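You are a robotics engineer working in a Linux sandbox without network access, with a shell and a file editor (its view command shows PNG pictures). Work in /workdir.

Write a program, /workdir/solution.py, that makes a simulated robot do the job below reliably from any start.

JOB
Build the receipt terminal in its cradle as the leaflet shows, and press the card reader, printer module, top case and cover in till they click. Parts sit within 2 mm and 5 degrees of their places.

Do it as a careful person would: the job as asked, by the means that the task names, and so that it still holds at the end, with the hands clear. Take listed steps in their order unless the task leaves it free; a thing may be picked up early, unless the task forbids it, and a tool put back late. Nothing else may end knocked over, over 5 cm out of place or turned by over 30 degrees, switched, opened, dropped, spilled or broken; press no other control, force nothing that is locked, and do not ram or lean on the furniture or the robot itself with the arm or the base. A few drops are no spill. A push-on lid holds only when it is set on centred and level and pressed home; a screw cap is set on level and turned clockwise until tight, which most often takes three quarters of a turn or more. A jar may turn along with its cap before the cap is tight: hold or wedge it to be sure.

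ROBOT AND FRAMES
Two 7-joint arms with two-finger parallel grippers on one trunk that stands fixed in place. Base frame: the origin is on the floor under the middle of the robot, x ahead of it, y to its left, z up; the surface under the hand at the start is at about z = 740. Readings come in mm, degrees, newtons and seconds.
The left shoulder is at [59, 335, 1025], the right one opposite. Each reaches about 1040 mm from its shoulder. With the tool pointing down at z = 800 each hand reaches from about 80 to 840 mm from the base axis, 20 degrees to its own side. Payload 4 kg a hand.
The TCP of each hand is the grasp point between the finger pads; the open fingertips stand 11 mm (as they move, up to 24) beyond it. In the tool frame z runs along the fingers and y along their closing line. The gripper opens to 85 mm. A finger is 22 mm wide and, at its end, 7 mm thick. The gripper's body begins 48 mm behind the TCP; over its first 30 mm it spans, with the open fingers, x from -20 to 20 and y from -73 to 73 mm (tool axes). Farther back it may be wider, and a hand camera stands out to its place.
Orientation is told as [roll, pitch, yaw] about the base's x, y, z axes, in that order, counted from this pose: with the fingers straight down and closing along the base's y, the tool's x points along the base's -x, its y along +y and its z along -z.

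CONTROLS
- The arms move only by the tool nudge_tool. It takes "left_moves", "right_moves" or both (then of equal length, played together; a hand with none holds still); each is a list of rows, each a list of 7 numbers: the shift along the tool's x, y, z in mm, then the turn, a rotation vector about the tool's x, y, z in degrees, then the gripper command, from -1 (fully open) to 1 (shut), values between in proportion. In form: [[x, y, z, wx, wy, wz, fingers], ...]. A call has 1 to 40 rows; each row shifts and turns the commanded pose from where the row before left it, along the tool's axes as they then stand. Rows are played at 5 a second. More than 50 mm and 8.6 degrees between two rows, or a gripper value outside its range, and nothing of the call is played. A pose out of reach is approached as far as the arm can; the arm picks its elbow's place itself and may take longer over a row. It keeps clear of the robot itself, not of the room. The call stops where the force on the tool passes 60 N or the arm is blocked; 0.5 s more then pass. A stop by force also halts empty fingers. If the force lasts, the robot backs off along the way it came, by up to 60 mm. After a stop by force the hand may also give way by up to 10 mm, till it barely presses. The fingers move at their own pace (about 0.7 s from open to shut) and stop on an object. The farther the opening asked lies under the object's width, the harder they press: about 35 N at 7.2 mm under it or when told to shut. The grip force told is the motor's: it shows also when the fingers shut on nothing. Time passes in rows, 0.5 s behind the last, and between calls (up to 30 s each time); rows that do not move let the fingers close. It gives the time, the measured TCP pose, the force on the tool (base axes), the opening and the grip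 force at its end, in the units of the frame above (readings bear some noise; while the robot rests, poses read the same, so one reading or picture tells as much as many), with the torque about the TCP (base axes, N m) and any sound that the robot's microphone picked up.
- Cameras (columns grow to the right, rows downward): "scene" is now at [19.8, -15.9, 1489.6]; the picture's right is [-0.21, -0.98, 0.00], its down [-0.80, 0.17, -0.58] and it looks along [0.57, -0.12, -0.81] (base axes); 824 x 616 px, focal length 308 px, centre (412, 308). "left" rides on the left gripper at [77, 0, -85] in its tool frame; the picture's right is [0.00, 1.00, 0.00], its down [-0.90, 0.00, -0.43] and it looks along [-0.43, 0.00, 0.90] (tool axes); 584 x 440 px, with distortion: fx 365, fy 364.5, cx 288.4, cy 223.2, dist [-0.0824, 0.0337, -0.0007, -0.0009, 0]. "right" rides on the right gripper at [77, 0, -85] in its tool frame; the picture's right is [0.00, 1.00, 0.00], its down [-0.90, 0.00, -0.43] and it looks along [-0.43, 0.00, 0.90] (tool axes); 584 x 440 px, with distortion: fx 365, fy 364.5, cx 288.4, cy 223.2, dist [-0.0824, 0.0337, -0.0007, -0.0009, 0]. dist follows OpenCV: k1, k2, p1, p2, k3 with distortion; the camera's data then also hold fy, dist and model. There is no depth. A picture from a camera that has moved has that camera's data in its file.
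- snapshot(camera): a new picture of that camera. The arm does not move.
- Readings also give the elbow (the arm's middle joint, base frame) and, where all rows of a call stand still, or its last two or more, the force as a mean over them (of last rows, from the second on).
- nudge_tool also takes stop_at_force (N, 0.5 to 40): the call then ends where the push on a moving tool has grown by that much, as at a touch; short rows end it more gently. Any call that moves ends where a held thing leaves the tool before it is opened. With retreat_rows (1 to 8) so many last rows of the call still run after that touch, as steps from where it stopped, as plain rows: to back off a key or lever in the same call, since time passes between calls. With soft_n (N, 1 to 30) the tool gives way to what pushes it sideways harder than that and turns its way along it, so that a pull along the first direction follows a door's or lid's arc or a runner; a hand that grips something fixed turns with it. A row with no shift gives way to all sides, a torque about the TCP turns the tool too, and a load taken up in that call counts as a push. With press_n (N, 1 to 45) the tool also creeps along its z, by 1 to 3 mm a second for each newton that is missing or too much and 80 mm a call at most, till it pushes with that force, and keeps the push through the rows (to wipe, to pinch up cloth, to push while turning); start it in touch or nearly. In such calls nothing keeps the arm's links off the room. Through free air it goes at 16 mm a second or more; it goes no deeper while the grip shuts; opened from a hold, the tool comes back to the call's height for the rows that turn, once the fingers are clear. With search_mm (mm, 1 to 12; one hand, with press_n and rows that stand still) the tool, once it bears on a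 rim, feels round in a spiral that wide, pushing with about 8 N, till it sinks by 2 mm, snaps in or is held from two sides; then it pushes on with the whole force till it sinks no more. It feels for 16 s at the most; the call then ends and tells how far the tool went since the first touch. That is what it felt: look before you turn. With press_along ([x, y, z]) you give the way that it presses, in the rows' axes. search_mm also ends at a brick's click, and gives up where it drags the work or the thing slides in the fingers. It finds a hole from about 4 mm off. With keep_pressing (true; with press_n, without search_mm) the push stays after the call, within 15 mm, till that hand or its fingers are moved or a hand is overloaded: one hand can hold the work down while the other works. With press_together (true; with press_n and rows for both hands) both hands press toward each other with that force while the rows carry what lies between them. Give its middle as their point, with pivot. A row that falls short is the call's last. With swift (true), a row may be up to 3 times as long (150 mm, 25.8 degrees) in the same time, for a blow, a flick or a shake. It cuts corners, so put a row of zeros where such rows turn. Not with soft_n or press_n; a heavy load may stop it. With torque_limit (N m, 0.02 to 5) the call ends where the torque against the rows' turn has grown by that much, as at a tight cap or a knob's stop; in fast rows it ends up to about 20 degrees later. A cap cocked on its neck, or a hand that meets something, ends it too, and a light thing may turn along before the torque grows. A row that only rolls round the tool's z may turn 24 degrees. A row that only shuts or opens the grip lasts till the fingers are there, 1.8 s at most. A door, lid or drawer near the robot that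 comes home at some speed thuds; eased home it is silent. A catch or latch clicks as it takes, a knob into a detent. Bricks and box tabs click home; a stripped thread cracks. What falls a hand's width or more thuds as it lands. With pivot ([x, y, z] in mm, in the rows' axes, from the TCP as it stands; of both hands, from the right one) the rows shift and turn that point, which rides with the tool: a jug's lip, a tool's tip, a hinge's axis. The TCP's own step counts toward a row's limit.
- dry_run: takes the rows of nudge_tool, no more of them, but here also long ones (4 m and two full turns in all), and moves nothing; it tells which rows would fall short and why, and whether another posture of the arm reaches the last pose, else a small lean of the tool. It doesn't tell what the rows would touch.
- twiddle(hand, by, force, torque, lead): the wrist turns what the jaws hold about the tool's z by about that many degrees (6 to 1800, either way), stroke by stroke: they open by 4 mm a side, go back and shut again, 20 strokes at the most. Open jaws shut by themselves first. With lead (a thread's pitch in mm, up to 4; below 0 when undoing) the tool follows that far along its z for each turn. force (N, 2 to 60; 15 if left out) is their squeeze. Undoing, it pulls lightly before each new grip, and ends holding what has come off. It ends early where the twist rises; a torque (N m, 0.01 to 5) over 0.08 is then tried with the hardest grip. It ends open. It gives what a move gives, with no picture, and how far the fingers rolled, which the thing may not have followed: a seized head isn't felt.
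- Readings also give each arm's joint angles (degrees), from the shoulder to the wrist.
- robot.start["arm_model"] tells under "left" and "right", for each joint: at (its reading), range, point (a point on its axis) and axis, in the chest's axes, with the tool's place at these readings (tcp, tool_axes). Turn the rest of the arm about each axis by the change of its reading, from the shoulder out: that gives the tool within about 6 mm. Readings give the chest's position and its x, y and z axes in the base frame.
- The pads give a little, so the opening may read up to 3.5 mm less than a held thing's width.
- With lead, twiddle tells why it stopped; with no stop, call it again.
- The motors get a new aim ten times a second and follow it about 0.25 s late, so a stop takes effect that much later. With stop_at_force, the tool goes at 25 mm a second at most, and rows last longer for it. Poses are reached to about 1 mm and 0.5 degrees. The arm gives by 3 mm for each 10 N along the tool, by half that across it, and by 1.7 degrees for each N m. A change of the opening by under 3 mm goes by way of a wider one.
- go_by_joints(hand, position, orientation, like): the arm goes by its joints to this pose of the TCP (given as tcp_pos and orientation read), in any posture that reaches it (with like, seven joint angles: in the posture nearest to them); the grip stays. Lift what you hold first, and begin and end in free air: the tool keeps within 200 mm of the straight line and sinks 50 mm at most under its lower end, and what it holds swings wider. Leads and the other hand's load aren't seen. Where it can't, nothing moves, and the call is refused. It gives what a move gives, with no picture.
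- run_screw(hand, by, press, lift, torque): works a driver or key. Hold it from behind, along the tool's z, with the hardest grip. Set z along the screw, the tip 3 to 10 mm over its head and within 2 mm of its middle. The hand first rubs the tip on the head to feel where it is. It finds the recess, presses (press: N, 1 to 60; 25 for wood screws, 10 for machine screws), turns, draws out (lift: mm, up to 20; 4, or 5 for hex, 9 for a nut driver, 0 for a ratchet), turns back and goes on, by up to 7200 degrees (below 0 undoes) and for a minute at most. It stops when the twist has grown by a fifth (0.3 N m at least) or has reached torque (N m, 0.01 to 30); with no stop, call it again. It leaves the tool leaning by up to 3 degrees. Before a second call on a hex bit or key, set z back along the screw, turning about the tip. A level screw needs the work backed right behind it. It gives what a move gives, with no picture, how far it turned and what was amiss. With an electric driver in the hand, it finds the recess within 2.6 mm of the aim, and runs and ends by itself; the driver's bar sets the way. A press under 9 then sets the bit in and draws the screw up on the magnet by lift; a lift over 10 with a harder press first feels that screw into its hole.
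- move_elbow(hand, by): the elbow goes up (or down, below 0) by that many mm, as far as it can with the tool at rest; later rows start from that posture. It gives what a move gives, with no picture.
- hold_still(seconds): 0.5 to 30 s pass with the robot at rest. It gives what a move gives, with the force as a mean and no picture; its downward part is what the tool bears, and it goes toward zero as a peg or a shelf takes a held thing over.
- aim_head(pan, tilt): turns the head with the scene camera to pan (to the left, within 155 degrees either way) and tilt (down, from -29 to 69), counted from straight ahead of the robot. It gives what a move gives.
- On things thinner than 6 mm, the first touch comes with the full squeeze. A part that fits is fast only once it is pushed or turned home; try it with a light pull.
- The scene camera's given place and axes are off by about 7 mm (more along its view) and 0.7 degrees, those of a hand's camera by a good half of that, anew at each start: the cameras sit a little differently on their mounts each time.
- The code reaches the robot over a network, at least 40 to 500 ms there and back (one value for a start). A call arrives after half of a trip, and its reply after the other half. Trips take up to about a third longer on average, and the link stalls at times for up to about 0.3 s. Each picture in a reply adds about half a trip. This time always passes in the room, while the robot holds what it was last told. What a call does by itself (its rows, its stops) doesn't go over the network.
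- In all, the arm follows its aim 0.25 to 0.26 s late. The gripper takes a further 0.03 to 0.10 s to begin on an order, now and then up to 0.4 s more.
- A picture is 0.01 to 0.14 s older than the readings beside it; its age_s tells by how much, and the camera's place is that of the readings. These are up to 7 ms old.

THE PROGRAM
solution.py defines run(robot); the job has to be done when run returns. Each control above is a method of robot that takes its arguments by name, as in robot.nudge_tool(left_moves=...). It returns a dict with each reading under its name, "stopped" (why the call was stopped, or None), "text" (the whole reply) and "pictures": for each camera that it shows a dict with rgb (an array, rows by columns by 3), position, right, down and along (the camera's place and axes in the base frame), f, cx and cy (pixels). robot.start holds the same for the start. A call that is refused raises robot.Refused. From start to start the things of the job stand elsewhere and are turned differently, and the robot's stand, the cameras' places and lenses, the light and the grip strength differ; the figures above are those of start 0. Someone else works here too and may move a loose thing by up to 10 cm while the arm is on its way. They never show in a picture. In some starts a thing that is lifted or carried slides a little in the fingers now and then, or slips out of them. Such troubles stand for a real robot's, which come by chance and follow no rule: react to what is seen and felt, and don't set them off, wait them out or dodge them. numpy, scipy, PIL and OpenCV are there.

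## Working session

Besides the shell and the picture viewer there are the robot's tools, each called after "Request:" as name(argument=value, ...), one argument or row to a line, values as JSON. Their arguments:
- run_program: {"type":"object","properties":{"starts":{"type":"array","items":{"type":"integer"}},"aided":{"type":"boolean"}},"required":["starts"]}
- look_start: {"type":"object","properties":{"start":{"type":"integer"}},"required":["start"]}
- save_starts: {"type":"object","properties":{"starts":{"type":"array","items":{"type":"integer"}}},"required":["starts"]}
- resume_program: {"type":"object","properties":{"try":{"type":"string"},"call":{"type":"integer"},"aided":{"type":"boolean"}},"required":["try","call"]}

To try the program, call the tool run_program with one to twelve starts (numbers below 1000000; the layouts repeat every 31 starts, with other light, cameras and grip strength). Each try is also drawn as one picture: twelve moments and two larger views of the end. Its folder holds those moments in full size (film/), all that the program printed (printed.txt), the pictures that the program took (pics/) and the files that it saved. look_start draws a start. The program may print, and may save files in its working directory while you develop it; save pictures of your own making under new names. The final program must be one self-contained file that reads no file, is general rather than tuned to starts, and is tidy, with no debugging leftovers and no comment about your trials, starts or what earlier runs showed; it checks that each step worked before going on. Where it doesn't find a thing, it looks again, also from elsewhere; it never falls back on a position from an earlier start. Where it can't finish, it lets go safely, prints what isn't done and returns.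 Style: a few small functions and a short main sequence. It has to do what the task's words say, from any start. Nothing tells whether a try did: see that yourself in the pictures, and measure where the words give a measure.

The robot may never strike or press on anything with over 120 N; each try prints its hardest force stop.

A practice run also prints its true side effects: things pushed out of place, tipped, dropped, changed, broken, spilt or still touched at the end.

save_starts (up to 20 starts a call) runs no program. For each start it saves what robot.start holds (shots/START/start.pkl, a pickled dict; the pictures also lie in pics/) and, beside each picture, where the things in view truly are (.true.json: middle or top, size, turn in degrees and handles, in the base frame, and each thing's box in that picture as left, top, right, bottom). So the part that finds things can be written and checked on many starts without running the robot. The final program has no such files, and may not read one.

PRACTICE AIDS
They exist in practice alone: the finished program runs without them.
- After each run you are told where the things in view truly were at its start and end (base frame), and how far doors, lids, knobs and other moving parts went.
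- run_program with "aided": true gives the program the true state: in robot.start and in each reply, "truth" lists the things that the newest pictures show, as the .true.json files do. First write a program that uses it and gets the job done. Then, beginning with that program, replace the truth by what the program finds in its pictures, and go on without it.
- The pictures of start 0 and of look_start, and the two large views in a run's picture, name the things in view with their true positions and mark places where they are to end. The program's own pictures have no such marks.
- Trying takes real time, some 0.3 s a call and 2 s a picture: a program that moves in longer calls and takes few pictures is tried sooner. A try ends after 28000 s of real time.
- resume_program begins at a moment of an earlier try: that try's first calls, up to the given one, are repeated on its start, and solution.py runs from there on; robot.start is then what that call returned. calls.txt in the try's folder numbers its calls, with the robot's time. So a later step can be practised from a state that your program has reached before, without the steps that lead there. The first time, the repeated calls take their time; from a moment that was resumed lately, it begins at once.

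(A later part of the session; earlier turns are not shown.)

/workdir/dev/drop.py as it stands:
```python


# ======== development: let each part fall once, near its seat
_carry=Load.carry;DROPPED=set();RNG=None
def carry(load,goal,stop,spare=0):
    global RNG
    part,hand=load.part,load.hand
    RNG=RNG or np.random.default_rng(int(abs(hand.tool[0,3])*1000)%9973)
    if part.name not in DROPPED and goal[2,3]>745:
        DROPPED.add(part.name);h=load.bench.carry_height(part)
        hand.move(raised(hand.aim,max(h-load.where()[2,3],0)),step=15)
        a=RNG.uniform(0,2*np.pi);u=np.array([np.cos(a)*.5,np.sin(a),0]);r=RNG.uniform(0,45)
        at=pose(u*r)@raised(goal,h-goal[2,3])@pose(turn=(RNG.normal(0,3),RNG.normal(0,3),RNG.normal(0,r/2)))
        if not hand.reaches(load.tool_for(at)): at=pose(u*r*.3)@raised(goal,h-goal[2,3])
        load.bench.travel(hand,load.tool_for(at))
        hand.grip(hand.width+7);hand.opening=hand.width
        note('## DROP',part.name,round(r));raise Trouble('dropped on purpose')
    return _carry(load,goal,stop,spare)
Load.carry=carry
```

```bash
cd /workdir; ls; ls dev; wc -l dev/p*.py dev/spy.py dev/drop.py; cat dev/build.sh; cat dev/p1_geometry.py
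```

```text
dev
pics
runs
shots
solution.py
start0
v
ba.py
ba18.pkl
base.py
build.sh
cam.py
data18.py
drop.py
edges18.py
fit18.py
intr18.py
joint18.pkl
joint18.py
list.py
logs.py
mont.py
p1_geometry.py
p2_vision.py
p3_motion.py
p4_find.py
p5_work.py
p6_handle.py
show.py
showlog.py
sol.py
spy.py
sum.sh
t_aided.py
t_detect.py
t_fine.py
t_survey.py
viz.py
  220 dev/p1_geometry.py
  217 dev/p2_vision.py
  148 dev/p3_motion.py
  115 dev/p4_find.py
  292 dev/p5_work.py
  226 dev/p6_handle.py
   63 dev/spy.py
   19 dev/drop.py
 1300 total
#!/bin/bash
cd /workdir; cat dev/p[0-9]_*.py > dev/sol.py; cat dev/sol.py "$@" > solution.py
"""Build the receipt terminal in its cradle.

Every part is known as a few convex solids. The hand cameras are calibrated on the cradle, the parts are
found by colour and measured by their edges, on the bench, in the fingers and in the case.
Units are mm, degrees and newtons. A pose is a 4 x 4 matrix. The axes of a part are those of the finished
terminal: x from the card slot to the printer, y to the left, z up from the part's underside.
"""
import functools
import itertools
from dataclasses import dataclass, field

import cv2
import numpy as np
from scipy.fft import irfft2, rfft2
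from scipy.ndimage import gaussian_filter1d
from scipy.optimize import least_squares
from scipy.spatial import ConvexHull
from scipy.spatial.transform import Rotation

# ---------------------------------------------------------------- poses


def pose(shift=(0, 0, 0), turn=(0, 0, 0)):
    """The pose with this shift and this rotation vector."""
    matrix = np.eye(4)
    matrix[:3, :3] = Rotation.from_rotvec(np.array(turn, float), degrees=True).as_matrix()
    matrix[:3, 3] = shift
    return matrix


def flat(x, y, z, yaw=0.0):
    return pose((x, y, z), (0, 0, yaw))


def raised(matrix, by):
    return flat(0, 0, by) @ matrix


def inv(matrix):
    return np.linalg.inv(matrix)


def apply(matrix, points):
    return np.asarray(points, float) @ matrix[:3, :3].T + matrix[:3, 3]


def turn_of(matrix):
    return Rotation.from_matrix(matrix[:3, :3]).as_rotvec(degrees=True)


def yaw_of(matrix):
    return np.degrees(np.arctan2(matrix[1, 0], matrix[0, 0]))


def tilt_of(matrix):
    return np.degrees(np.arccos(np.clip(matrix[2, 2], -1, 1)))


def wrap(angle):
    return (angle + 180) % 360 - 180


def gap(a, b):
    """Distance and angle between two poses."""
    return np.linalg.norm(a[:3, 3] - b[:3, 3]), np.linalg.norm(turn_of(inv(a) @ b))


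def unit(vectors):
    return vectors / (np.linalg.norm(vectors, axis=-1, keepdims=True) + 1e-9)


# ---------------------------------------------------------------- shapes


def box(x, y, z, colour, bevel=0.0):
    """A box between these bounds, as (corners, colour); a bevel rounds its edges."""
    corners = np.array(list(itertools.product(x, y, z)), float)
    if bevel:
        inward = np.sign(corners.mean(0) - corners) * bevel
        steps = [(0, 1, 1), (1, 0, 1), (1, 1, 0), (.3, .3, 1), (.3, 1, .3), (1, .3, .3)]
        corners = np.vstack([corners + inward * step for step in steps])
    return corners, colour


def rod(axis, span, middle, radius, colour, sides=12):
    """A cylinder along one of the axes; middle gives its other two coordinates."""
    angles = np.arange(sides) * 2 * np.pi / sides
    ring = np.array(middle) + radius * np.c_[np.cos(angles), np.sin(angles)]
    return np.vstack([np.insert(ring, axis, end, axis=1) for end in span]), colour


def mirrored(axis, *solids):
    """The solids and their mirror images along this axis."""
    flip = np.where(np.arange(3) == axis, -1, 1)
    return [*solids, *((corners * flip, colour) for corners, colour in solids)]


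class Shape:
    """Convex solids, with their face planes, points sampled along their edges, and the usual height of their top."""

    def __init__(self, *solids):
        self.solids, self.starts = solids, []
        planes, colours, samples = [], [], []
        for corners, colour in solids:
            hull = ConvexHull(corners)
            faces = np.unique(hull.equations.round(4) + 0.0, axis=0)
            self.starts.append(len(planes))
            planes.extend(faces)
            colours.append(colour)
            samples.extend(self.edge_samples(hull))
        self.planes, self.colours = np.array(planes), np.array(colours, float)
        samples = np.array(samples)
        self.points, self.tangents, self.left, self.right = samples[np.abs(samples[:, 0, 2]) > 0.5].transpose(1, 0, 2)
        self.corners = np.vstack([corners for corners, _ in solids])
        self.low, self.high = self.corners.min(0), self.corners.max(0)
        self.middle = (self.low + self.high) / 2
        above = np.stack(np.meshgrid(*np.linspace(self.low, self.high, 20).T[:2], 1000), -1).reshape(-1, 3)
        depth = self.cast(above, np.tile((0, 0, -1.0), (len(above), 1)))[0]
        self.top = 1000 - np.median(depth[depth < np.inf])

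    @staticmethod
    def edge_samples(hull, spacing=2.5):
        for face, (triangle, neighbours) in enumerate(zip(hull.simplices, hull.neighbors)):
            for k, other in enumerate(neighbours):
                left, right = hull.equations[face, :3], hull.equations[other, :3]
                if other > face and left @ right < 0.9999:
                    a, b = hull.points[np.delete(triangle, k)]
                    count = int(np.linalg.norm(b - a) / spacing + 0.3)
                    for i in range(count):
                        yield a + (b - a) * (i + 0.75) / (count + 0.5), unit(b - a), left, right

    def cast(self, origins, directions):
        """Depth, solid and face normal where each ray first meets the shape (depth inf for a miss)."""
        slope = directions @ self.planes[:, :3].T
        slope[slope == 0] = 1e-9
        depth = -(origins @ self.planes[:, :3].T + self.planes[:, 3]) / slope
        entering = np.where(slope < 0, depth, -np.inf)
        enter = np.maximum.reduceat(entering, self.starts, axis=1)
        leave = np.minimum.reduceat(np.where(slope > 0, depth, np.inf), self.starts, axis=1)
        enter[(enter > leave) | (enter < 0)] = np.inf
        nearest = enter.min(1)
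        face = (entering == nearest[:, None]).argmax(1)
        return nearest, enter.argmin(1), self.planes[face, :3]

    def clearance(self, points):
        """About how far the nearest of these points stays outside the shape."""
        return np.maximum.reduceat(points @ self.planes[:, :3].T + self.planes[:, 3], self.starts, axis=1).min()


TEAL, BROWN, GREY, LIGHT = (62, 132, 140), (160, 102, 60), (135, 137, 140), (170, 172, 175)
WHITE, STEEL, BLACK, GLASS = (235, 232, 222), (195, 196, 198), (38, 38, 42), (72, 86, 98)
RED, YELLOW, GREEN, BLUE = (215, 70, 60), (225, 195, 60), (60, 160, 85), (66, 106, 175)
ORANGE, OLIVE, LAMINATE, HOLE = (225, 145, 65), (140, 130, 50), (62, 78, 72), (50, 70, 72)

BENCH = Shape(box((-3000, 3000), (-3000, 3000), (-10, 0), TEAL))
LEAFLET = Shape((np.array([(x, y, z) for y in (-210, 210) for x, z in ((198, 0), (324, 266), (390, 0))]), WHITE))
NEST = Shape(
    box((-120, 120), (-57.9, 57.9), (0, 7.8), BROWN),
    *mirrored(1, *mirrored(0, box((70, 115.8), (44.4, 54), (8, 18.5), BROWN),
                           box((106.5, 115.8), (31.5, 44.4), (8, 18.5), BROWN))))
CASE = Shape(
    box((-103, 103), (-41, 41), (8, 11), GREY),
    *mirrored(0, box((102.5, 104.8), (-39, 39), (10, 30), LIGHT)),
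    *(box((x - 1, x + 1), (-12, 12), (11, 16.5), GREY) for x in (-51.6, 19.7)),
    *mirrored(1, box((-102, 102), (40.4, 43), (10, 30), LIGHT),
              *(box((x - 5, x + 5), (24, 28.5), (11, 30), LIGHT) for x in (-68, -3)),
              *(box((x - 5, x + 5), (28.5, 40.2), (11, 34.7), LIGHT) for x in (-68, -3)),
              *(rod(2, (34.7, 42), (x, 34), 1.6, LIGHT, 6) for x in (-68, -3)),
              box((-99.3, -95.8), (23, 28), (11, 30), LIGHT), box((-43, 13), (19.7, 22), (11, 16.5), GREY),
              box((27.8, 30.4), (17, 28), (11, 34), LIGHT), box((38.5, 42), (30, 39.5), (11, 30), LIGHT)))
CRADLE = Shape(*NEST.solids, *CASE.solids)
BOARD_REST = Shape(box((-25, 25), (-18, 18), (-14, 0), BLACK))
READER = Shape(
    box((-8, 14), (-20, 20), (0, 9.5), BLACK),
    box((-14, -8), (-20, 20), (0, 9.7), ORANGE),
    box((-7.7, 13), (-20, 20), (9.5, 9.7), STEEL))
BATTERY = Shape(
    box((-34, 34), (-19, 19), (0, 18), GREEN, bevel=4),
    box((-22.1, 22.1), (-12.1, 12.1), (18, 18.2), WHITE),
    box((-16, -6.5), (-8.7, 8.7), (18.2, 18.3), GREY))
BOARD = Shape(
    box((-63, 63), (-28, 28), (0, 3), LAMINATE),
    box((-51.8, -8), (-22.8, 14.8), (3, 6), STEEL),
    box((-2.5, 10), (-22, 0), (3, 5), STEEL),
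    box((16.4, 32.5), (-18, -1), (3, 7), WHITE),
    box((12.5, 34), (2.5, 20), (3, 5), OLIVE),
    box((-55.5, -46.5), (19.5, 26.5), (3, 6), STEEL),
    box((53, 62), (14.5, 26.5), (3, 5), STEEL),
    box((-62, -56), (-24, 23), (3, 6), BLACK),
    rod(2, (3, 6.4), (49.5, -12), 11, YELLOW),
    rod(2, (6.4, 6.5), (49.5, -12), 6, STEEL))
PRINTER = Shape(
    box((-26, 20), (-31, 31), (0, 27.3), BLACK),
    box((20, 29), (-31, 31), (12, 27.3), BLACK),
    box((-25.7, -20.8), (-28, 28), (27.3, 31.3), WHITE),
    *mirrored(1, box((-25, -11.5), (28.7, 31.2), (30, 31.5), STEEL), box((-26, 29), (31, 33), (12, 27), BLACK),
              box((13, 25), (31, 33), (27, 31.8), BLACK), box((-26, -10), (31, 33), (27, 31.8), BLACK)),
    box((-22, -13.5), (33.5, 36), (26, 31), WHITE),
    box((-30.5, -27), (-20, -14), (20, 25), WHITE))
KEYPAD = Shape(
    box((-30, 30), (-38, 38), (0, 4.2), WHITE),
    *mirrored(1, rod(2, (4.2, 4.3), (0, 34), 2.4, HOLE, 6)),
    box((-15, 25.7), (-26.6, 26.6), (4.2, 13), BLACK),
    *(box((-25.7, -16.3), (y - 8.2, y + 8.2), (4.2, 13), colour)
      for y, colour in ((18.4, RED), (0, YELLOW), (-18.4, GREEN))))
DISPLAY = Shape(
    box((-28, 28), (-38, 38), (0, 5.1), STEEL),
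    *mirrored(1, rod(2, (5.1, 5.2), (0, 34), 2.4, HOLE, 6)),
    box((-21.6, 21.6), (-26.8, 26.8), (5.1, 9.5), BLACK),
    box((-18.5, 18.5), (-23.9, 23.9), (9.5, 10), GLASS))
TOP_CASE = Shape(
    *mirrored(0, box((62, 69.5), (-43, 43), (0, 16.2), BLUE, bevel=2.5)),
    *(box(x, (-30, 30), (14, 16.2), BLUE) for x in ((-65, -59.9), (-4.7, 10), (55.4, 65))),
    *mirrored(1, box((-69.5, 69.5), (36, 43), (0, 16.2), BLUE, bevel=2.5), box((-65, 65), (28, 39), (14, 16.2), BLUE),
              (np.array([(x, y, z) for y in (35, 39) for x, z in ((-55, 16), (-37, 31.2), (4, 31.2), (6, 16))]), BLUE)))
ROLL = Shape(rod(1, (-28.5, 28.5), (0, 15), 15, WHITE, 32), rod(1, (-28.6, 28.6), (0, 15), 5.5, BLACK))
COVER = Shape(
    box((-35.5, 35.5), (-43, 43), (0, 24.6), WHITE, bevel=3),
    box((-27.2, -24.2), (-30, 30), (24.6, 24.7), BLACK),
    box((-6, 6), (-16, 16), (24.6, 35), WHITE, bevel=1.5))
```

```bash
cd /workdir; cat dev/p2_vision.py dev/p3_motion.py
```

```text
def tip_reach(width):
    """How far the fingertips stand beyond the tool point at this opening."""
    return np.interp(width, (0, 10, 25.5, 40.6, 55, 70.7, 85), (23.9, 24.1, 23.9, 22.3, 19.8, 16.0, 10.5))


@functools.cache
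def finger_shape(width):
    """The fingers and their links in the tool's axes, drawn a little stout."""
    y, z = width / 2, tip_reach(width)
    carrier = ((7, 0), (14, 10), (16, 42), (7, 42))
    return Shape(*mirrored(1, box((-12.5, 12.5), (y - 0.7, y + 9), (z - 40, z + 1), BLACK),
                           (np.array([(x, y + out, z - up) for x in (-8, 8) for out, up in carrier]), BLACK),
                           box((-15, 15), (y + 1, y + 22), (z - 80, z - 40), BLACK),
                           box((-15, 15), (y + 15, y + 52), (z - 90, z - 48), BLACK)))


# ---------------------------------------------------------------- seeing


class Picture:
    """A camera picture; correction is the camera's true pose in the axes of the reported one."""

    def __init__(self, data, correction=np.eye(4), fingers=()):
        self.rgb = cv2.GaussianBlur(data["rgb"].astype(np.float32), (0, 0), 0.7)
        self.reported = np.eye(4)
        self.reported[:3, :3] = Rotation.from_matrix(np.c_[data["right"], data["down"], data["along"]]).as_matrix()
        self.reported[:3, 3] = data["position"]
        self.pose = self.reported @ correction
        self.lens = np.array([[data["f"], 0, data["cx"]], [0, data.get("fy", data["f"]), data["cy"]], [0, 0, 1.0]])
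        self.dist = np.array(data.get("dist", np.zeros(5)), float)
        self.fingers = list(fingers)

    def project(self, points):
        local = apply(inv(self.pose), points)
        x, y = np.moveaxis(np.clip(local[..., :2] / np.maximum(local[..., 2:], 1), -2, 2), -1, 0)
        k1, k2, p1, p2, k3 = self.dist
        r2 = x * x + y * y
        radial = 1 + r2 * (k1 + r2 * (k2 + r2 * k3))
        bent = np.stack([x * radial + 2 * p1 * x * y + p2 * (r2 + 2 * x * x),
                         y * radial + 2 * p2 * x * y + p1 * (r2 + 2 * y * y)], -1)
        return bent * np.diag(self.lens)[:2] + self.lens[:2, 2]

    def rays(self, pixels):
        straight = cv2.undistortPoints(np.array(pixels, float).reshape(-1, 1, 2), self.lens, self.dist)[:, 0]
        return unit(np.c_[straight, np.ones(len(straight))] @ self.pose[:3, :3].T)

    def holds(self, pixels, margin=4):
        return np.all((pixels > margin) & (pixels < np.array(self.rgb.shape[1::-1]) - 1 - margin), axis=-1)

    def clear(self):
        """The share of each pixel that the fingers leave free."""
        grid = np.stack(np.meshgrid(*(np.arange(2, size, 4) for size in self.rgb.shape[1::-1])), -1)
        free = render(self.fingers, self.pose[:3, 3], self.rays(grid))[2].reshape(grid.shape[:2]) < 0
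        return cv2.resize(cv2.erode(free.astype(np.float32), np.ones((3, 3))), self.rgb.shape[1::-1])

    def shows(self, pixels):
        """Which of a two-dimensional array of pixels lie in the picture, clear of the fingers."""
        return cv2.remap(self.clear, pixels.astype(np.float32), None, cv2.INTER_LINEAR) > 0.9

    def sample(self, pixels):
        """Colours at a two-dimensional array of pixels."""
        return cv2.remap(self.rgb, pixels.astype(np.float32), None, cv2.INTER_LINEAR, borderMode=cv2.BORDER_REPLICATE)


def render(scene, origins, directions):
    """Colour, depth and index of the thing that each ray meets; scene is a list of (shape, pose)."""
    colour, depth = np.zeros((len(directions), 3)), np.full(len(directions), np.inf)
    index = np.full(len(directions), -1)
    for k, (shape, where) in enumerate(scene):
        starts = np.broadcast_to(apply(inv(where), origins), directions.shape)
        local = directions @ where[:3, :3]
        radius = np.linalg.norm(shape.high - shape.middle)
        near = np.flatnonzero(np.linalg.norm(np.cross(shape.middle - starts, local), axis=1) < radius)
        hit, solid, normal = shape.cast(starts[near], local[near])
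        first = hit < depth[near]
        shade = 0.6 + 0.4 * normal[first] @ where[2, :3]
        near = near[first]
        colour[near], depth[near], index[near] = shape.colours[solid[first]] * shade[:, None], hit[first], k
    return colour, depth, index


@dataclass
class Edges:
    """The visible edge points of a shape, and how strongly the picture steps near each."""
    points: np.ndarray
    pixels: np.ndarray
    normals: np.ndarray
    strength: np.ndarray

    @property
    def offsets(self):
        """The offsets along the normals, in pixels, for which the strength is given."""
        return (np.arange(self.strength.shape[1]) - self.strength.shape[1] // 2) / 2

    def nearest_peak(self, around, within):
        """For each point the offset of the best step near the given one, and its strength."""
        window = np.exp(-0.5 * ((self.offsets - around[:, None]) / within) ** 2)
        peaks = (self.strength >= np.roll(self.strength, 1, 1)) & (self.strength > np.roll(self.strength, -1, 1))
        peaks[:, [0, -1]] = False
        merit = self.strength * window * peaks
        best, rows = merit.argmax(1).clip(1, len(self.offsets) - 2), np.arange(len(around))
        before, at, after = (self.strength[rows, best + k] for k in (-1, 0, 1))
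        between = np.clip(0.5 * (before - after) / np.minimum(before - 2 * at + after, -1e-6), -0.5, 0.5)
        return self.offsets[best] + between * (self.offsets[1] - self.offsets[0]), at * (merit.max(1) > 0.02)

    def matches(self):
        """The points, the pixels where the picture shows them, and the normals weighted by trust."""
        found, strength = self.nearest_peak(np.zeros(len(self.points)), 1.3)
        return self.points, self.pixels + found[:, None] * self.normals, self.normals * strength[:, None]


def find_edges(picture, shape, where, scene, reach):
    """Compare the picture with the edges that the shape would show there, up to reach pixels to each side."""
    eye = picture.pose[:3, 3]
    sight = apply(inv(where), eye) - shape.points
    left, right = np.sum(sight * shape.left, 1) > 0, np.sum(sight * shape.right, 1) > 0
    sharp = np.sum(shape.left * shape.right, 1) < 0.6
    pixels = picture.project(apply(where, shape.points))
    keep = ((left != right) | (left & sharp)) & picture.holds(pixels)
    if not keep.any():
        return None
    points, pixels = shape.points[keep], pixels[keep]
    along = unit(picture.project(apply(where, points + shape.tangents[keep])) - pixels)
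    normals = along[:, ::-1] * (-1, 1)
    everything = [(shape, where), *scene, *picture.fingers]
    probes = np.vstack([pixels, pixels + 1.2 * normals, pixels - 1.2 * normals])
    colour, depth, index = (np.stack(np.split(a, 3)) for a in render(everything, eye, picture.rays(probes)))
    step = colour[1] - colour[2]
    keep = ((depth[0] > np.linalg.norm(apply(where, points) - eye, axis=1) - 0.6) & (np.linalg.norm(step, axis=1) > 25)
            & np.all(index <= len(scene), axis=0))
    if keep.sum() < 8:
        return None
    points, pixels, along, normals, step = (a[keep] for a in (points, pixels, along, normals, step))
    offsets = np.arange(-reach - 2, reach + 2.1, 0.5)
    across = pixels[:, None] + offsets[:, None] * normals[:, None]
    profile = sum(picture.sample(across + k * along[:, None]) for k in (-2, -1, 0, 1, 2)) / 5
    slope = np.gradient(profile, 0.5, axis=1)
    agreeing = np.maximum(np.einsum("nsc,nc->ns", slope, unit(step)), 0)
    strength = 0.8 * agreeing + 0.2 * np.linalg.norm(slope, axis=2)
    return Edges(points, pixels, normals, strength / (strength + 12))


def moved(shape, where, change):
    """The pose after a shift and turn (six numbers) in the shape's own axes, about its middle."""
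    return where @ pose(shape.middle + change[:3], change[3:]) @ pose(-shape.middle)


def best_change(edges, jacobian, blur):
    """The change, in units of its spread, that lays the most edge points on steps of the picture."""
    random = np.random.default_rng(0)
    every = 1 + len(jacobian) // 400
    count, jacobian = jacobian.shape[1], jacobian[::every]
    elite, scatter = np.zeros((1, count)), 1.0
    for size in (3000, 1000, 600, 400):
        strength = gaussian_filter1d(edges.strength[::every], 2 * max(blur * scatter, 0.5), axis=1, mode="nearest")
        strength[:, [0, -1]] = 0
        trials = elite[np.arange(size) % len(elite)] + scatter * random.standard_normal((size, count))
        trials[:len(elite)] = elite
        index = np.rint((trials @ jacobian.T - edges.offsets[0]) * 2).astype(int).clip(0, len(edges.offsets) - 1)
        score = strength[np.arange(len(jacobian)), index].mean(1) - 0.002 * np.sum(trials ** 2, 1)
        elite, scatter = trials[np.argsort(-score)[:12]], scatter * 0.35
    return elite[0]


def fit(pictures, shape, where, scene, spread):
    """Fit the shape's pose to the pictures' edges; spread tells how far off each of its six numbers may be.

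    Returns the pose and the share of its edges that the pictures bear out.
    """
    basis = np.diag(np.array(spread, float))[np.flatnonzero(spread)]
    total, support = np.zeros(len(basis)), 0.0
    scale = pictures[0].lens[0, 0] / np.linalg.norm(apply(where, shape.middle) - pictures[0].pose[:3, 3])
    swing = scale * (max(spread[:3]) + np.radians(max(spread[3:])) * np.linalg.norm(shape.high - shape.middle) / 2)
    for reach in (int(min(5 + 3 * swing, 70)), 4, 4):
        here, *nudged = (moved(shape, where, (total + k) @ basis) for k in (0, *np.eye(len(basis)) / 100))
        seen = [(picture, edges) for picture in pictures if (edges := find_edges(picture, shape, here, scene, reach))]
        if not seen:
            return where, 0.0
        jacobian = np.hstack([[100 * np.sum((picture.project(apply(near, edges.points)) - edges.pixels) * edges.normals, 1)
                               for near in nudged] for picture, edges in seen]).T
        edges = Edges(*map(np.concatenate, zip(*(vars(edges).values() for _, edges in seen))))
        change = best_change(edges, jacobian, swing / 5) if reach > 4 else np.zeros(len(basis))
        for within in (2.0, 1.3, 1.0, 1.0):
            found, strength = edges.nearest_peak(jacobian @ change, within)
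            miss = found - jacobian @ change
            weighted = jacobian.T * strength / (1 + (miss / (0.6 * within)) ** 2)
            change += np.linalg.solve(weighted @ jacobian + np.eye(len(basis)), weighted @ miss - total - change)
        total += change
        support = np.mean((strength > 0.25) & (np.abs(miss) < 1.2))
    return moved(shape, where, total @ basis), support


def calibrate(pictures, cradle):
    """The camera's correction and the cradle's pose that explain these pictures best, and the miss in pixels."""
    scene = [(BENCH, cradle)]
    seen = [fit([picture], CRADLE, cradle, scene, (4, 4, 7, 0.3, 0.3, 1.5))[0] for picture in pictures]
    numbers = np.zeros(9)

    def unpack(numbers):
        return pose(numbers[:3], numbers[3:6]), cradle @ flat(*numbers[6:8], 0, numbers[8])

    def misses(numbers, matches):
        correction, where = unpack(numbers)
        for picture in pictures:
            picture.pose = picture.reported @ correction
        return np.concatenate([np.sum((picture.project(apply(where, points)) - pixels) * normals, 1)
                               for picture, (points, pixels, normals) in zip(pictures, matches)])

    for scale in (3.0, 0.3, 0.3):
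        matches = [find_edges(picture, CRADLE, where, scene, 4).matches() for picture, where in zip(pictures, seen)]
        numbers = least_squares(misses, numbers, args=(matches,), loss="cauchy", f_scale=scale, max_nfev=15).x
        miss = np.median(np.abs(misses(numbers, matches)))
        seen = [unpack(numbers)[1]] * len(pictures)
    return *unpack(numbers), miss


# ---------------------------------------------------------------- moving

DOWN = np.diag([-1.0, 1, -1, 1])
CAMERA = np.array([[0, -0.9026, -0.4305, 77], [1, 0, 0, 0], [0, -0.4305, 0.9026, -85], [0, 0, 0, 1]])
WRIST, ARM_REACH = 309.5, 718


class Trouble(Exception):
    """A step did not work, and may be tried again."""


class Stuck(Exception):
    """The job cannot go on."""


def tool_pose(position, spin, lean=(0, 0, 0)):
    """The tool pointing down, spun about the vertical and then leant by a rotation vector."""
    return pose(position, lean) @ flat(0, 0, 0, spin) @ DOWN


def lean_of(tool):
    return unit(np.cross(tool[:3, 2], (0, 0, 1))) * tilt_of(tool @ DOWN)


class Hand:
    """One arm with its gripper and camera; aim is the pose that it was last told, tool the one that it reads."""

    def __init__(self, robot, side):
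        self.robot, self.side, self.sign = robot, side, 1 if side == "left" else -1
        self.shoulder = np.array([59, 335 * self.sign, 1025])
        self.opening, self.correction, self.clicked, self.load = 85, np.eye(4), False, None
        self.read(robot.start)
        self.aim = self.tool

    def read(self, reply):
        turn = Rotation.from_euler("xyz", reply[self.side + "_orientation"], degrees=True).as_rotvec(degrees=True)
        self.tool = pose(reply[self.side + "_tcp_pos"], turn) @ DOWN
        self.width, self.roll = reply[self.side + "_grip_width"], reply[self.side + "_joint angles"][6]
        self.reply = reply
        self.clicked |= "snap" in str(reply.get("heard"))

    def stretch(self, tool):
        """From the shoulder to the wrist."""
        return apply(tool, (0, 0, -WRIST)) - self.shoulder

    def spin_of(self, tool, roll=0):
        """The tool's spin, counted as the last joint has to follow it, and that joint's angle (near roll)."""
        stretch = self.stretch(tool)
        middle = np.degrees(np.arctan2(stretch[1], stretch[0])) + self.sign * (175 - roll)
        beyond = wrap(yaw_of(pose(turn=-lean_of(tool)) @ tool @ DOWN) - middle)
        return middle + beyond, roll - self.sign * beyond

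    def reaches(self, tool):
        return 330 < np.linalg.norm(self.stretch(tool)) < ARM_REACH and abs(self.spin_of(tool)[1]) < 173

    def rows_to(self, targets, step):
        """Rows that lead from the aim through the targets."""
        poses, last = [self.aim], np.r_[self.aim[:3, 3], self.spin_of(self.aim, self.roll)[0], lean_of(self.aim)]
        for target in targets:
            goal = np.r_[target[:3, 3], self.spin_of(target)[0], lean_of(target)]
            if abs(wrap(goal[3] - last[3])) < 10 and np.linalg.norm(goal[:3] - last[:3]) < 100:
                goal[3] = last[3] + wrap(goal[3] - last[3])
            count = 1 + int(max(np.linalg.norm(goal[:3] - last[:3]) / step, np.linalg.norm(goal[3:] - last[3:]) / 8))
            poses += [tool_pose(p[:3], p[3], p[4:]) for p in np.linspace(last, goal, count + 1)[1:]]
            last = goal
        steps = [inv(a) @ b for a, b in zip(poses, poses[1:])]
        return [[*map(float, (*step[:3, 3], *turn_of(step), 1 - self.opening / 42.5))] for step in steps]

    def play(self, rows, **options):
        """Play the rows; tells whether they ran to their end."""
        for first in range(0, len(rows), 40):
            self.read(self.robot.nudge_tool(**{self.side + "_moves": rows[first:first + 40]}, **options))
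            if self.reply["stopped"]:
                return False
        return True

    def move(self, *targets, step=40):
        """Go through free air."""
        for _ in range(2):
            done = self.play(self.rows_to(targets, step))
            miss, turn = gap(self.tool, targets[-1])
            if done and miss < 3 and turn < 1.5:
                self.aim = targets[-1]
                return
            self.aim, targets = self.tool, targets[-1:]
            if not done:
                break
        if miss > 6 or turn > 3:
            raise Trouble(f"the {self.side} hand did not get to its place ({self.reply['stopped']})")

    def creep(self, target, force=5, step=2):
        """Go slowly until something pushes back with this force; tells whether something did."""
        done = self.play(self.rows_to([target], step), stop_at_force=force)
        self.aim = target if done else self.tool
        return not done

    def settle(self):
        self.read(self.robot.hold_still(seconds=0.5))

    def trim(self, target, within):
        """Close in on a near target; each move misses by a little, and the shorter it is the less."""
        for _ in range(4):
            if np.all(np.abs(self.tool[:3, 3] - target[:3, 3]) < (within, within, 0.6)) and gap(self.tool, target)[1] < 1:
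                break
            self.aim = self.tool
            self.move(target, step=5)
        self.aim = self.tool

    def push(self, depth):
        """Aim this far below where the tool stands and back; the arm's give makes a force of about 1.5 N a mm."""
        self.aim = self.tool
        deep = raised(self.aim, -depth)
        self.play(self.rows_to([deep, deep, self.aim], 2.5))
        self.aim = self.tool

    def grip(self, opening):
        self.opening = float(np.clip(opening, 0, 85))
        self.play([[0, 0, 0, 0, 0, 0, 1 - self.opening / 42.5]])

    def holds_something(self):
        return self.width > self.opening + 1.5

    def look(self):
        self.settle()
        reply = self.robot.snapshot(camera=self.side)
        self.clicked |= "snap" in str(reply.get("heard"))
        data, self.aim = dict(reply["pictures"][self.side], position=(self.tool @ CAMERA)[:3, 3]), self.tool
        return Picture(data, self.correction, [(finger_shape(self.width), self.tool)])

    def viewpoint(self, point, distance, roll=140):
        """A pose, as upright as the arm's reach allows, from which the camera faces this point."""
        away = unit((point - self.shoulder) * (1, 1, 0))
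        spin = np.degrees(np.arctan2(away[1], away[0])) + self.sign * (175 - roll)
        for lean in range(0, 50, 3):
            tool = tool_pose((0, 0, 0), spin, lean * np.cross(away, (0, 0, 1)))
            tool[:3, 3] = point - apply(tool @ CAMERA, (0, 0, distance))
            if np.linalg.norm(self.stretch(tool)) < ARM_REACH - 10:
                break
        return tool

    def park(self):
        """Rise and stand by at the hand's own side."""
        spin = self.sign * np.clip(self.sign * self.spin_of(self.aim, self.roll)[0], 40, 320)
        aside = tool_pose((400, 440 * self.sign, 960), spin)
        if gap(self.aim, aside)[0] > 10:
            self.move(raised(self.aim, max(0, 850 - self.aim[2, 3])), aside)
```

```bash
cd /workdir; cat dev/p4_find.py
```

```text
# ---------------------------------------------------------------- finding

BENCH_HEIGHT = 740
TABLE = [(BENCH, flat(0, 0, BENCH_HEIGHT))]
ON_PLANE, FREE = np.array([1, 1, 0, 0, 0, 1]), np.ones(6)
CELL, SIDE = 2.5, 256


def tone(colours):
    """Colours on a scale on which hue counts for more than shade."""
    logs = np.log(colours.astype(np.float32) + 30)
    return logs - 0.7 * logs.mean(-1, keepdims=True) - 1.4


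def likeness(picture, shape, where, scene):
    """How well the picture's colours agree with the shape standing there (1 at best), and how much of it is in view.

    It counts against the shape where the scene without it explains the picture about as well.
    """
    grid = np.meshgrid(*(np.linspace(shape.low[k] - 7, shape.high[k] + 7, 40) for k in (0, 1)), shape.top)
    pixels = picture.project(apply(where, np.stack(grid, -1).reshape(-1, 3)))
    pixels = pixels[picture.shows(pixels[None])[0]]
    if len(pixels) < 300:
        return 0.0, 0.0
    (own, depth, _), (rest, behind, _) = (render(things, picture.pose[:3, 3], picture.rays(pixels))
                                          for things in ([(shape, where)], scene))
    tones = map(tone, (picture.sample(pixels[None])[0], np.where((depth < behind)[:, None], own, rest), rest))
    seen, drawn, without = (unit((a - a.mean(0)).ravel()) for a in tones)
    return seen @ drawn - max(seen @ without - seen @ drawn + 0.15, 0), len(pixels) / 40 ** 2


def measure(pictures, shape, starts, scene, spread):
    """Fit the shape from each of these poses; returns the best pose and its merit, from edges and colours together."""
    results = []
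    for start in starts:
        where, support = fit(pictures, shape, start, scene, spread)
        alike, shares = np.transpose([likeness(picture, shape, where, scene) for picture in pictures])
        merit = (alike @ shares / (shares.sum() + 1e-9) + support) / 2 * min(shares.max() / 0.7, 1)
        results.append((where, merit - tilt_of(where) / 1000))
    return best_of(results)


def best_of(results):
    return max(results, key=lambda result: result[1], default=(None, 0.0))


def both_ways(where):
    return [where, where @ flat(0, 0, 0, 180)]


@functools.cache
def top_view(shape, yaw):
    """The shape on the bench from straight above: three planes of contrast, rows along x and columns along y."""
    half = np.abs(apply(flat(0, 0, 0, yaw), shape.corners)).max(0) + 7
    x, y = (np.arange(-round(h / CELL), round(h / CELL) + 1) * CELL for h in half[:2])
    origins = np.stack(np.meshgrid(x, y, 100, indexing="ij"), -1).reshape(-1, 3)
    colour = render([(shape, flat(0, 0, 0, yaw)), (BENCH, np.eye(4))], origins, np.tile((0, 0, -1.0), (len(origins), 1)))[0]
    view = tone(cv2.GaussianBlur(colour.reshape(len(x), len(y), 3), (0, 0), 0.6))
    return (view - view.mean((0, 1))).transpose(2, 0, 1)


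def match_maps(picture, shape, grid):
    """For each heading, how like the shape's top view the picture is round each point of this level grid."""
    pixels = picture.project(grid)
    view, shown = tone(cv2.GaussianBlur(picture.sample(pixels), (0, 0), 0.6)), picture.shows(pixels)
    view[~shown] = np.median(view[shown], axis=0)
    spectrum, squares, maps = rfft2(view.transpose(2, 0, 1)), np.sum(view ** 2, 2), []
    for yaw in range(0, 360, 12):
        template = top_view(shape, yaw)
        size = np.array(template.shape[1:])
        product = irfft2(np.sum(spectrum * rfft2(template, (SIDE, SIDE)).conj(), 0)) / size.prod()
        means, power = (cv2.blur(a, size[::-1].tolist()) for a in (view, squares))
        drawn = 3 * np.mean(template ** 2)
        seen = np.maximum(power - np.einsum("rck,rck->rc", means, means), 0.2 * drawn)
        maps.append(np.pad(product[:1 - size[0], :1 - size[1]], np.c_[size // 2, size // 2]) / np.sqrt(drawn * seen))
    return np.array(maps)


def sightings(pictures, shape, height):
    """The places at this height where the pictures together look most like the shape, as (match, pose)."""
    eye, ahead = pictures[0].pose[:3, 3], pictures[0].pose[:3, 2]
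    middle = eye + ahead * (height + shape.top - eye[2]) / ahead[2]
    grid = middle + CELL * np.dstack([*np.indices((SIDE, SIDE)) - SIDE / 2, np.zeros((SIDE, SIDE))])
    maps = sum(match_maps(picture, shape, grid) for picture in pictures) / len(pictures)
    best, yaws = maps.max(0), 12 * maps.argmax(0)
    peaks = zip(*np.nonzero((best == cv2.dilate(best, np.ones((11, 11)))) & (best > 0.12)))
    return [(best[peak], flat(*grid[peak][:2], height, yaws[peak])) for peak in peaks]


def detect(pictures, shape, heights, scene, allowed=lambda where: True):
    """The shape's most likely level pose in any one of these pictures, among those allowed, and its merit."""
    found = [(match, where, picture) for picture in pictures for height in heights
             for match, where in sightings([picture], shape, height) if allowed(where)]
    results = []
    for _, where, picture in sorted(found, key=lambda sighting: -sighting[0])[:16]:
        results.append(measure([picture], shape, both_ways(where), scene, (4, 4, 0, 0, 0, 6)))
        if len(results) > 3 and best_of(results)[1] > 0.7:
            break
    return best_of(results)


def detect_askew(pictures, shape, scene, allowed):
    """The same for a shape that may lie tilted and on other things, from pictures of one place from several sides."""
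    found = [(match, where) for height in range(BENCH_HEIGHT, BENCH_HEIGHT + 65, 8)
             for match, where in sightings(pictures, shape, height) if allowed(where)]
    tilts = [(0, 0, 0, x, y, 0) for x in (-18, 0, 18) for y in (-18, 0, 18)]
    starts = [moved(shape, way, np.array(tilt)) for _, where in sorted(found, key=lambda sighting: -sighting[0])[:12]
              for way in both_ways(where) for tilt in tilts]
    starts.sort(key=lambda start: -sum(np.prod(likeness(picture, shape, start, scene)) for picture in pictures))
    results = sorted((measure(pictures, shape, [start], scene, (3, 3, 4, 7, 7, 5)) for start in starts[:12]),
                     key=lambda result: -result[1])
    starts = [way for where, _ in results[:3] for way in both_ways(where)]
    return best_of([*results, measure(pictures, shape, starts, scene, (2, 2, 2, 4, 4, 3))])
```

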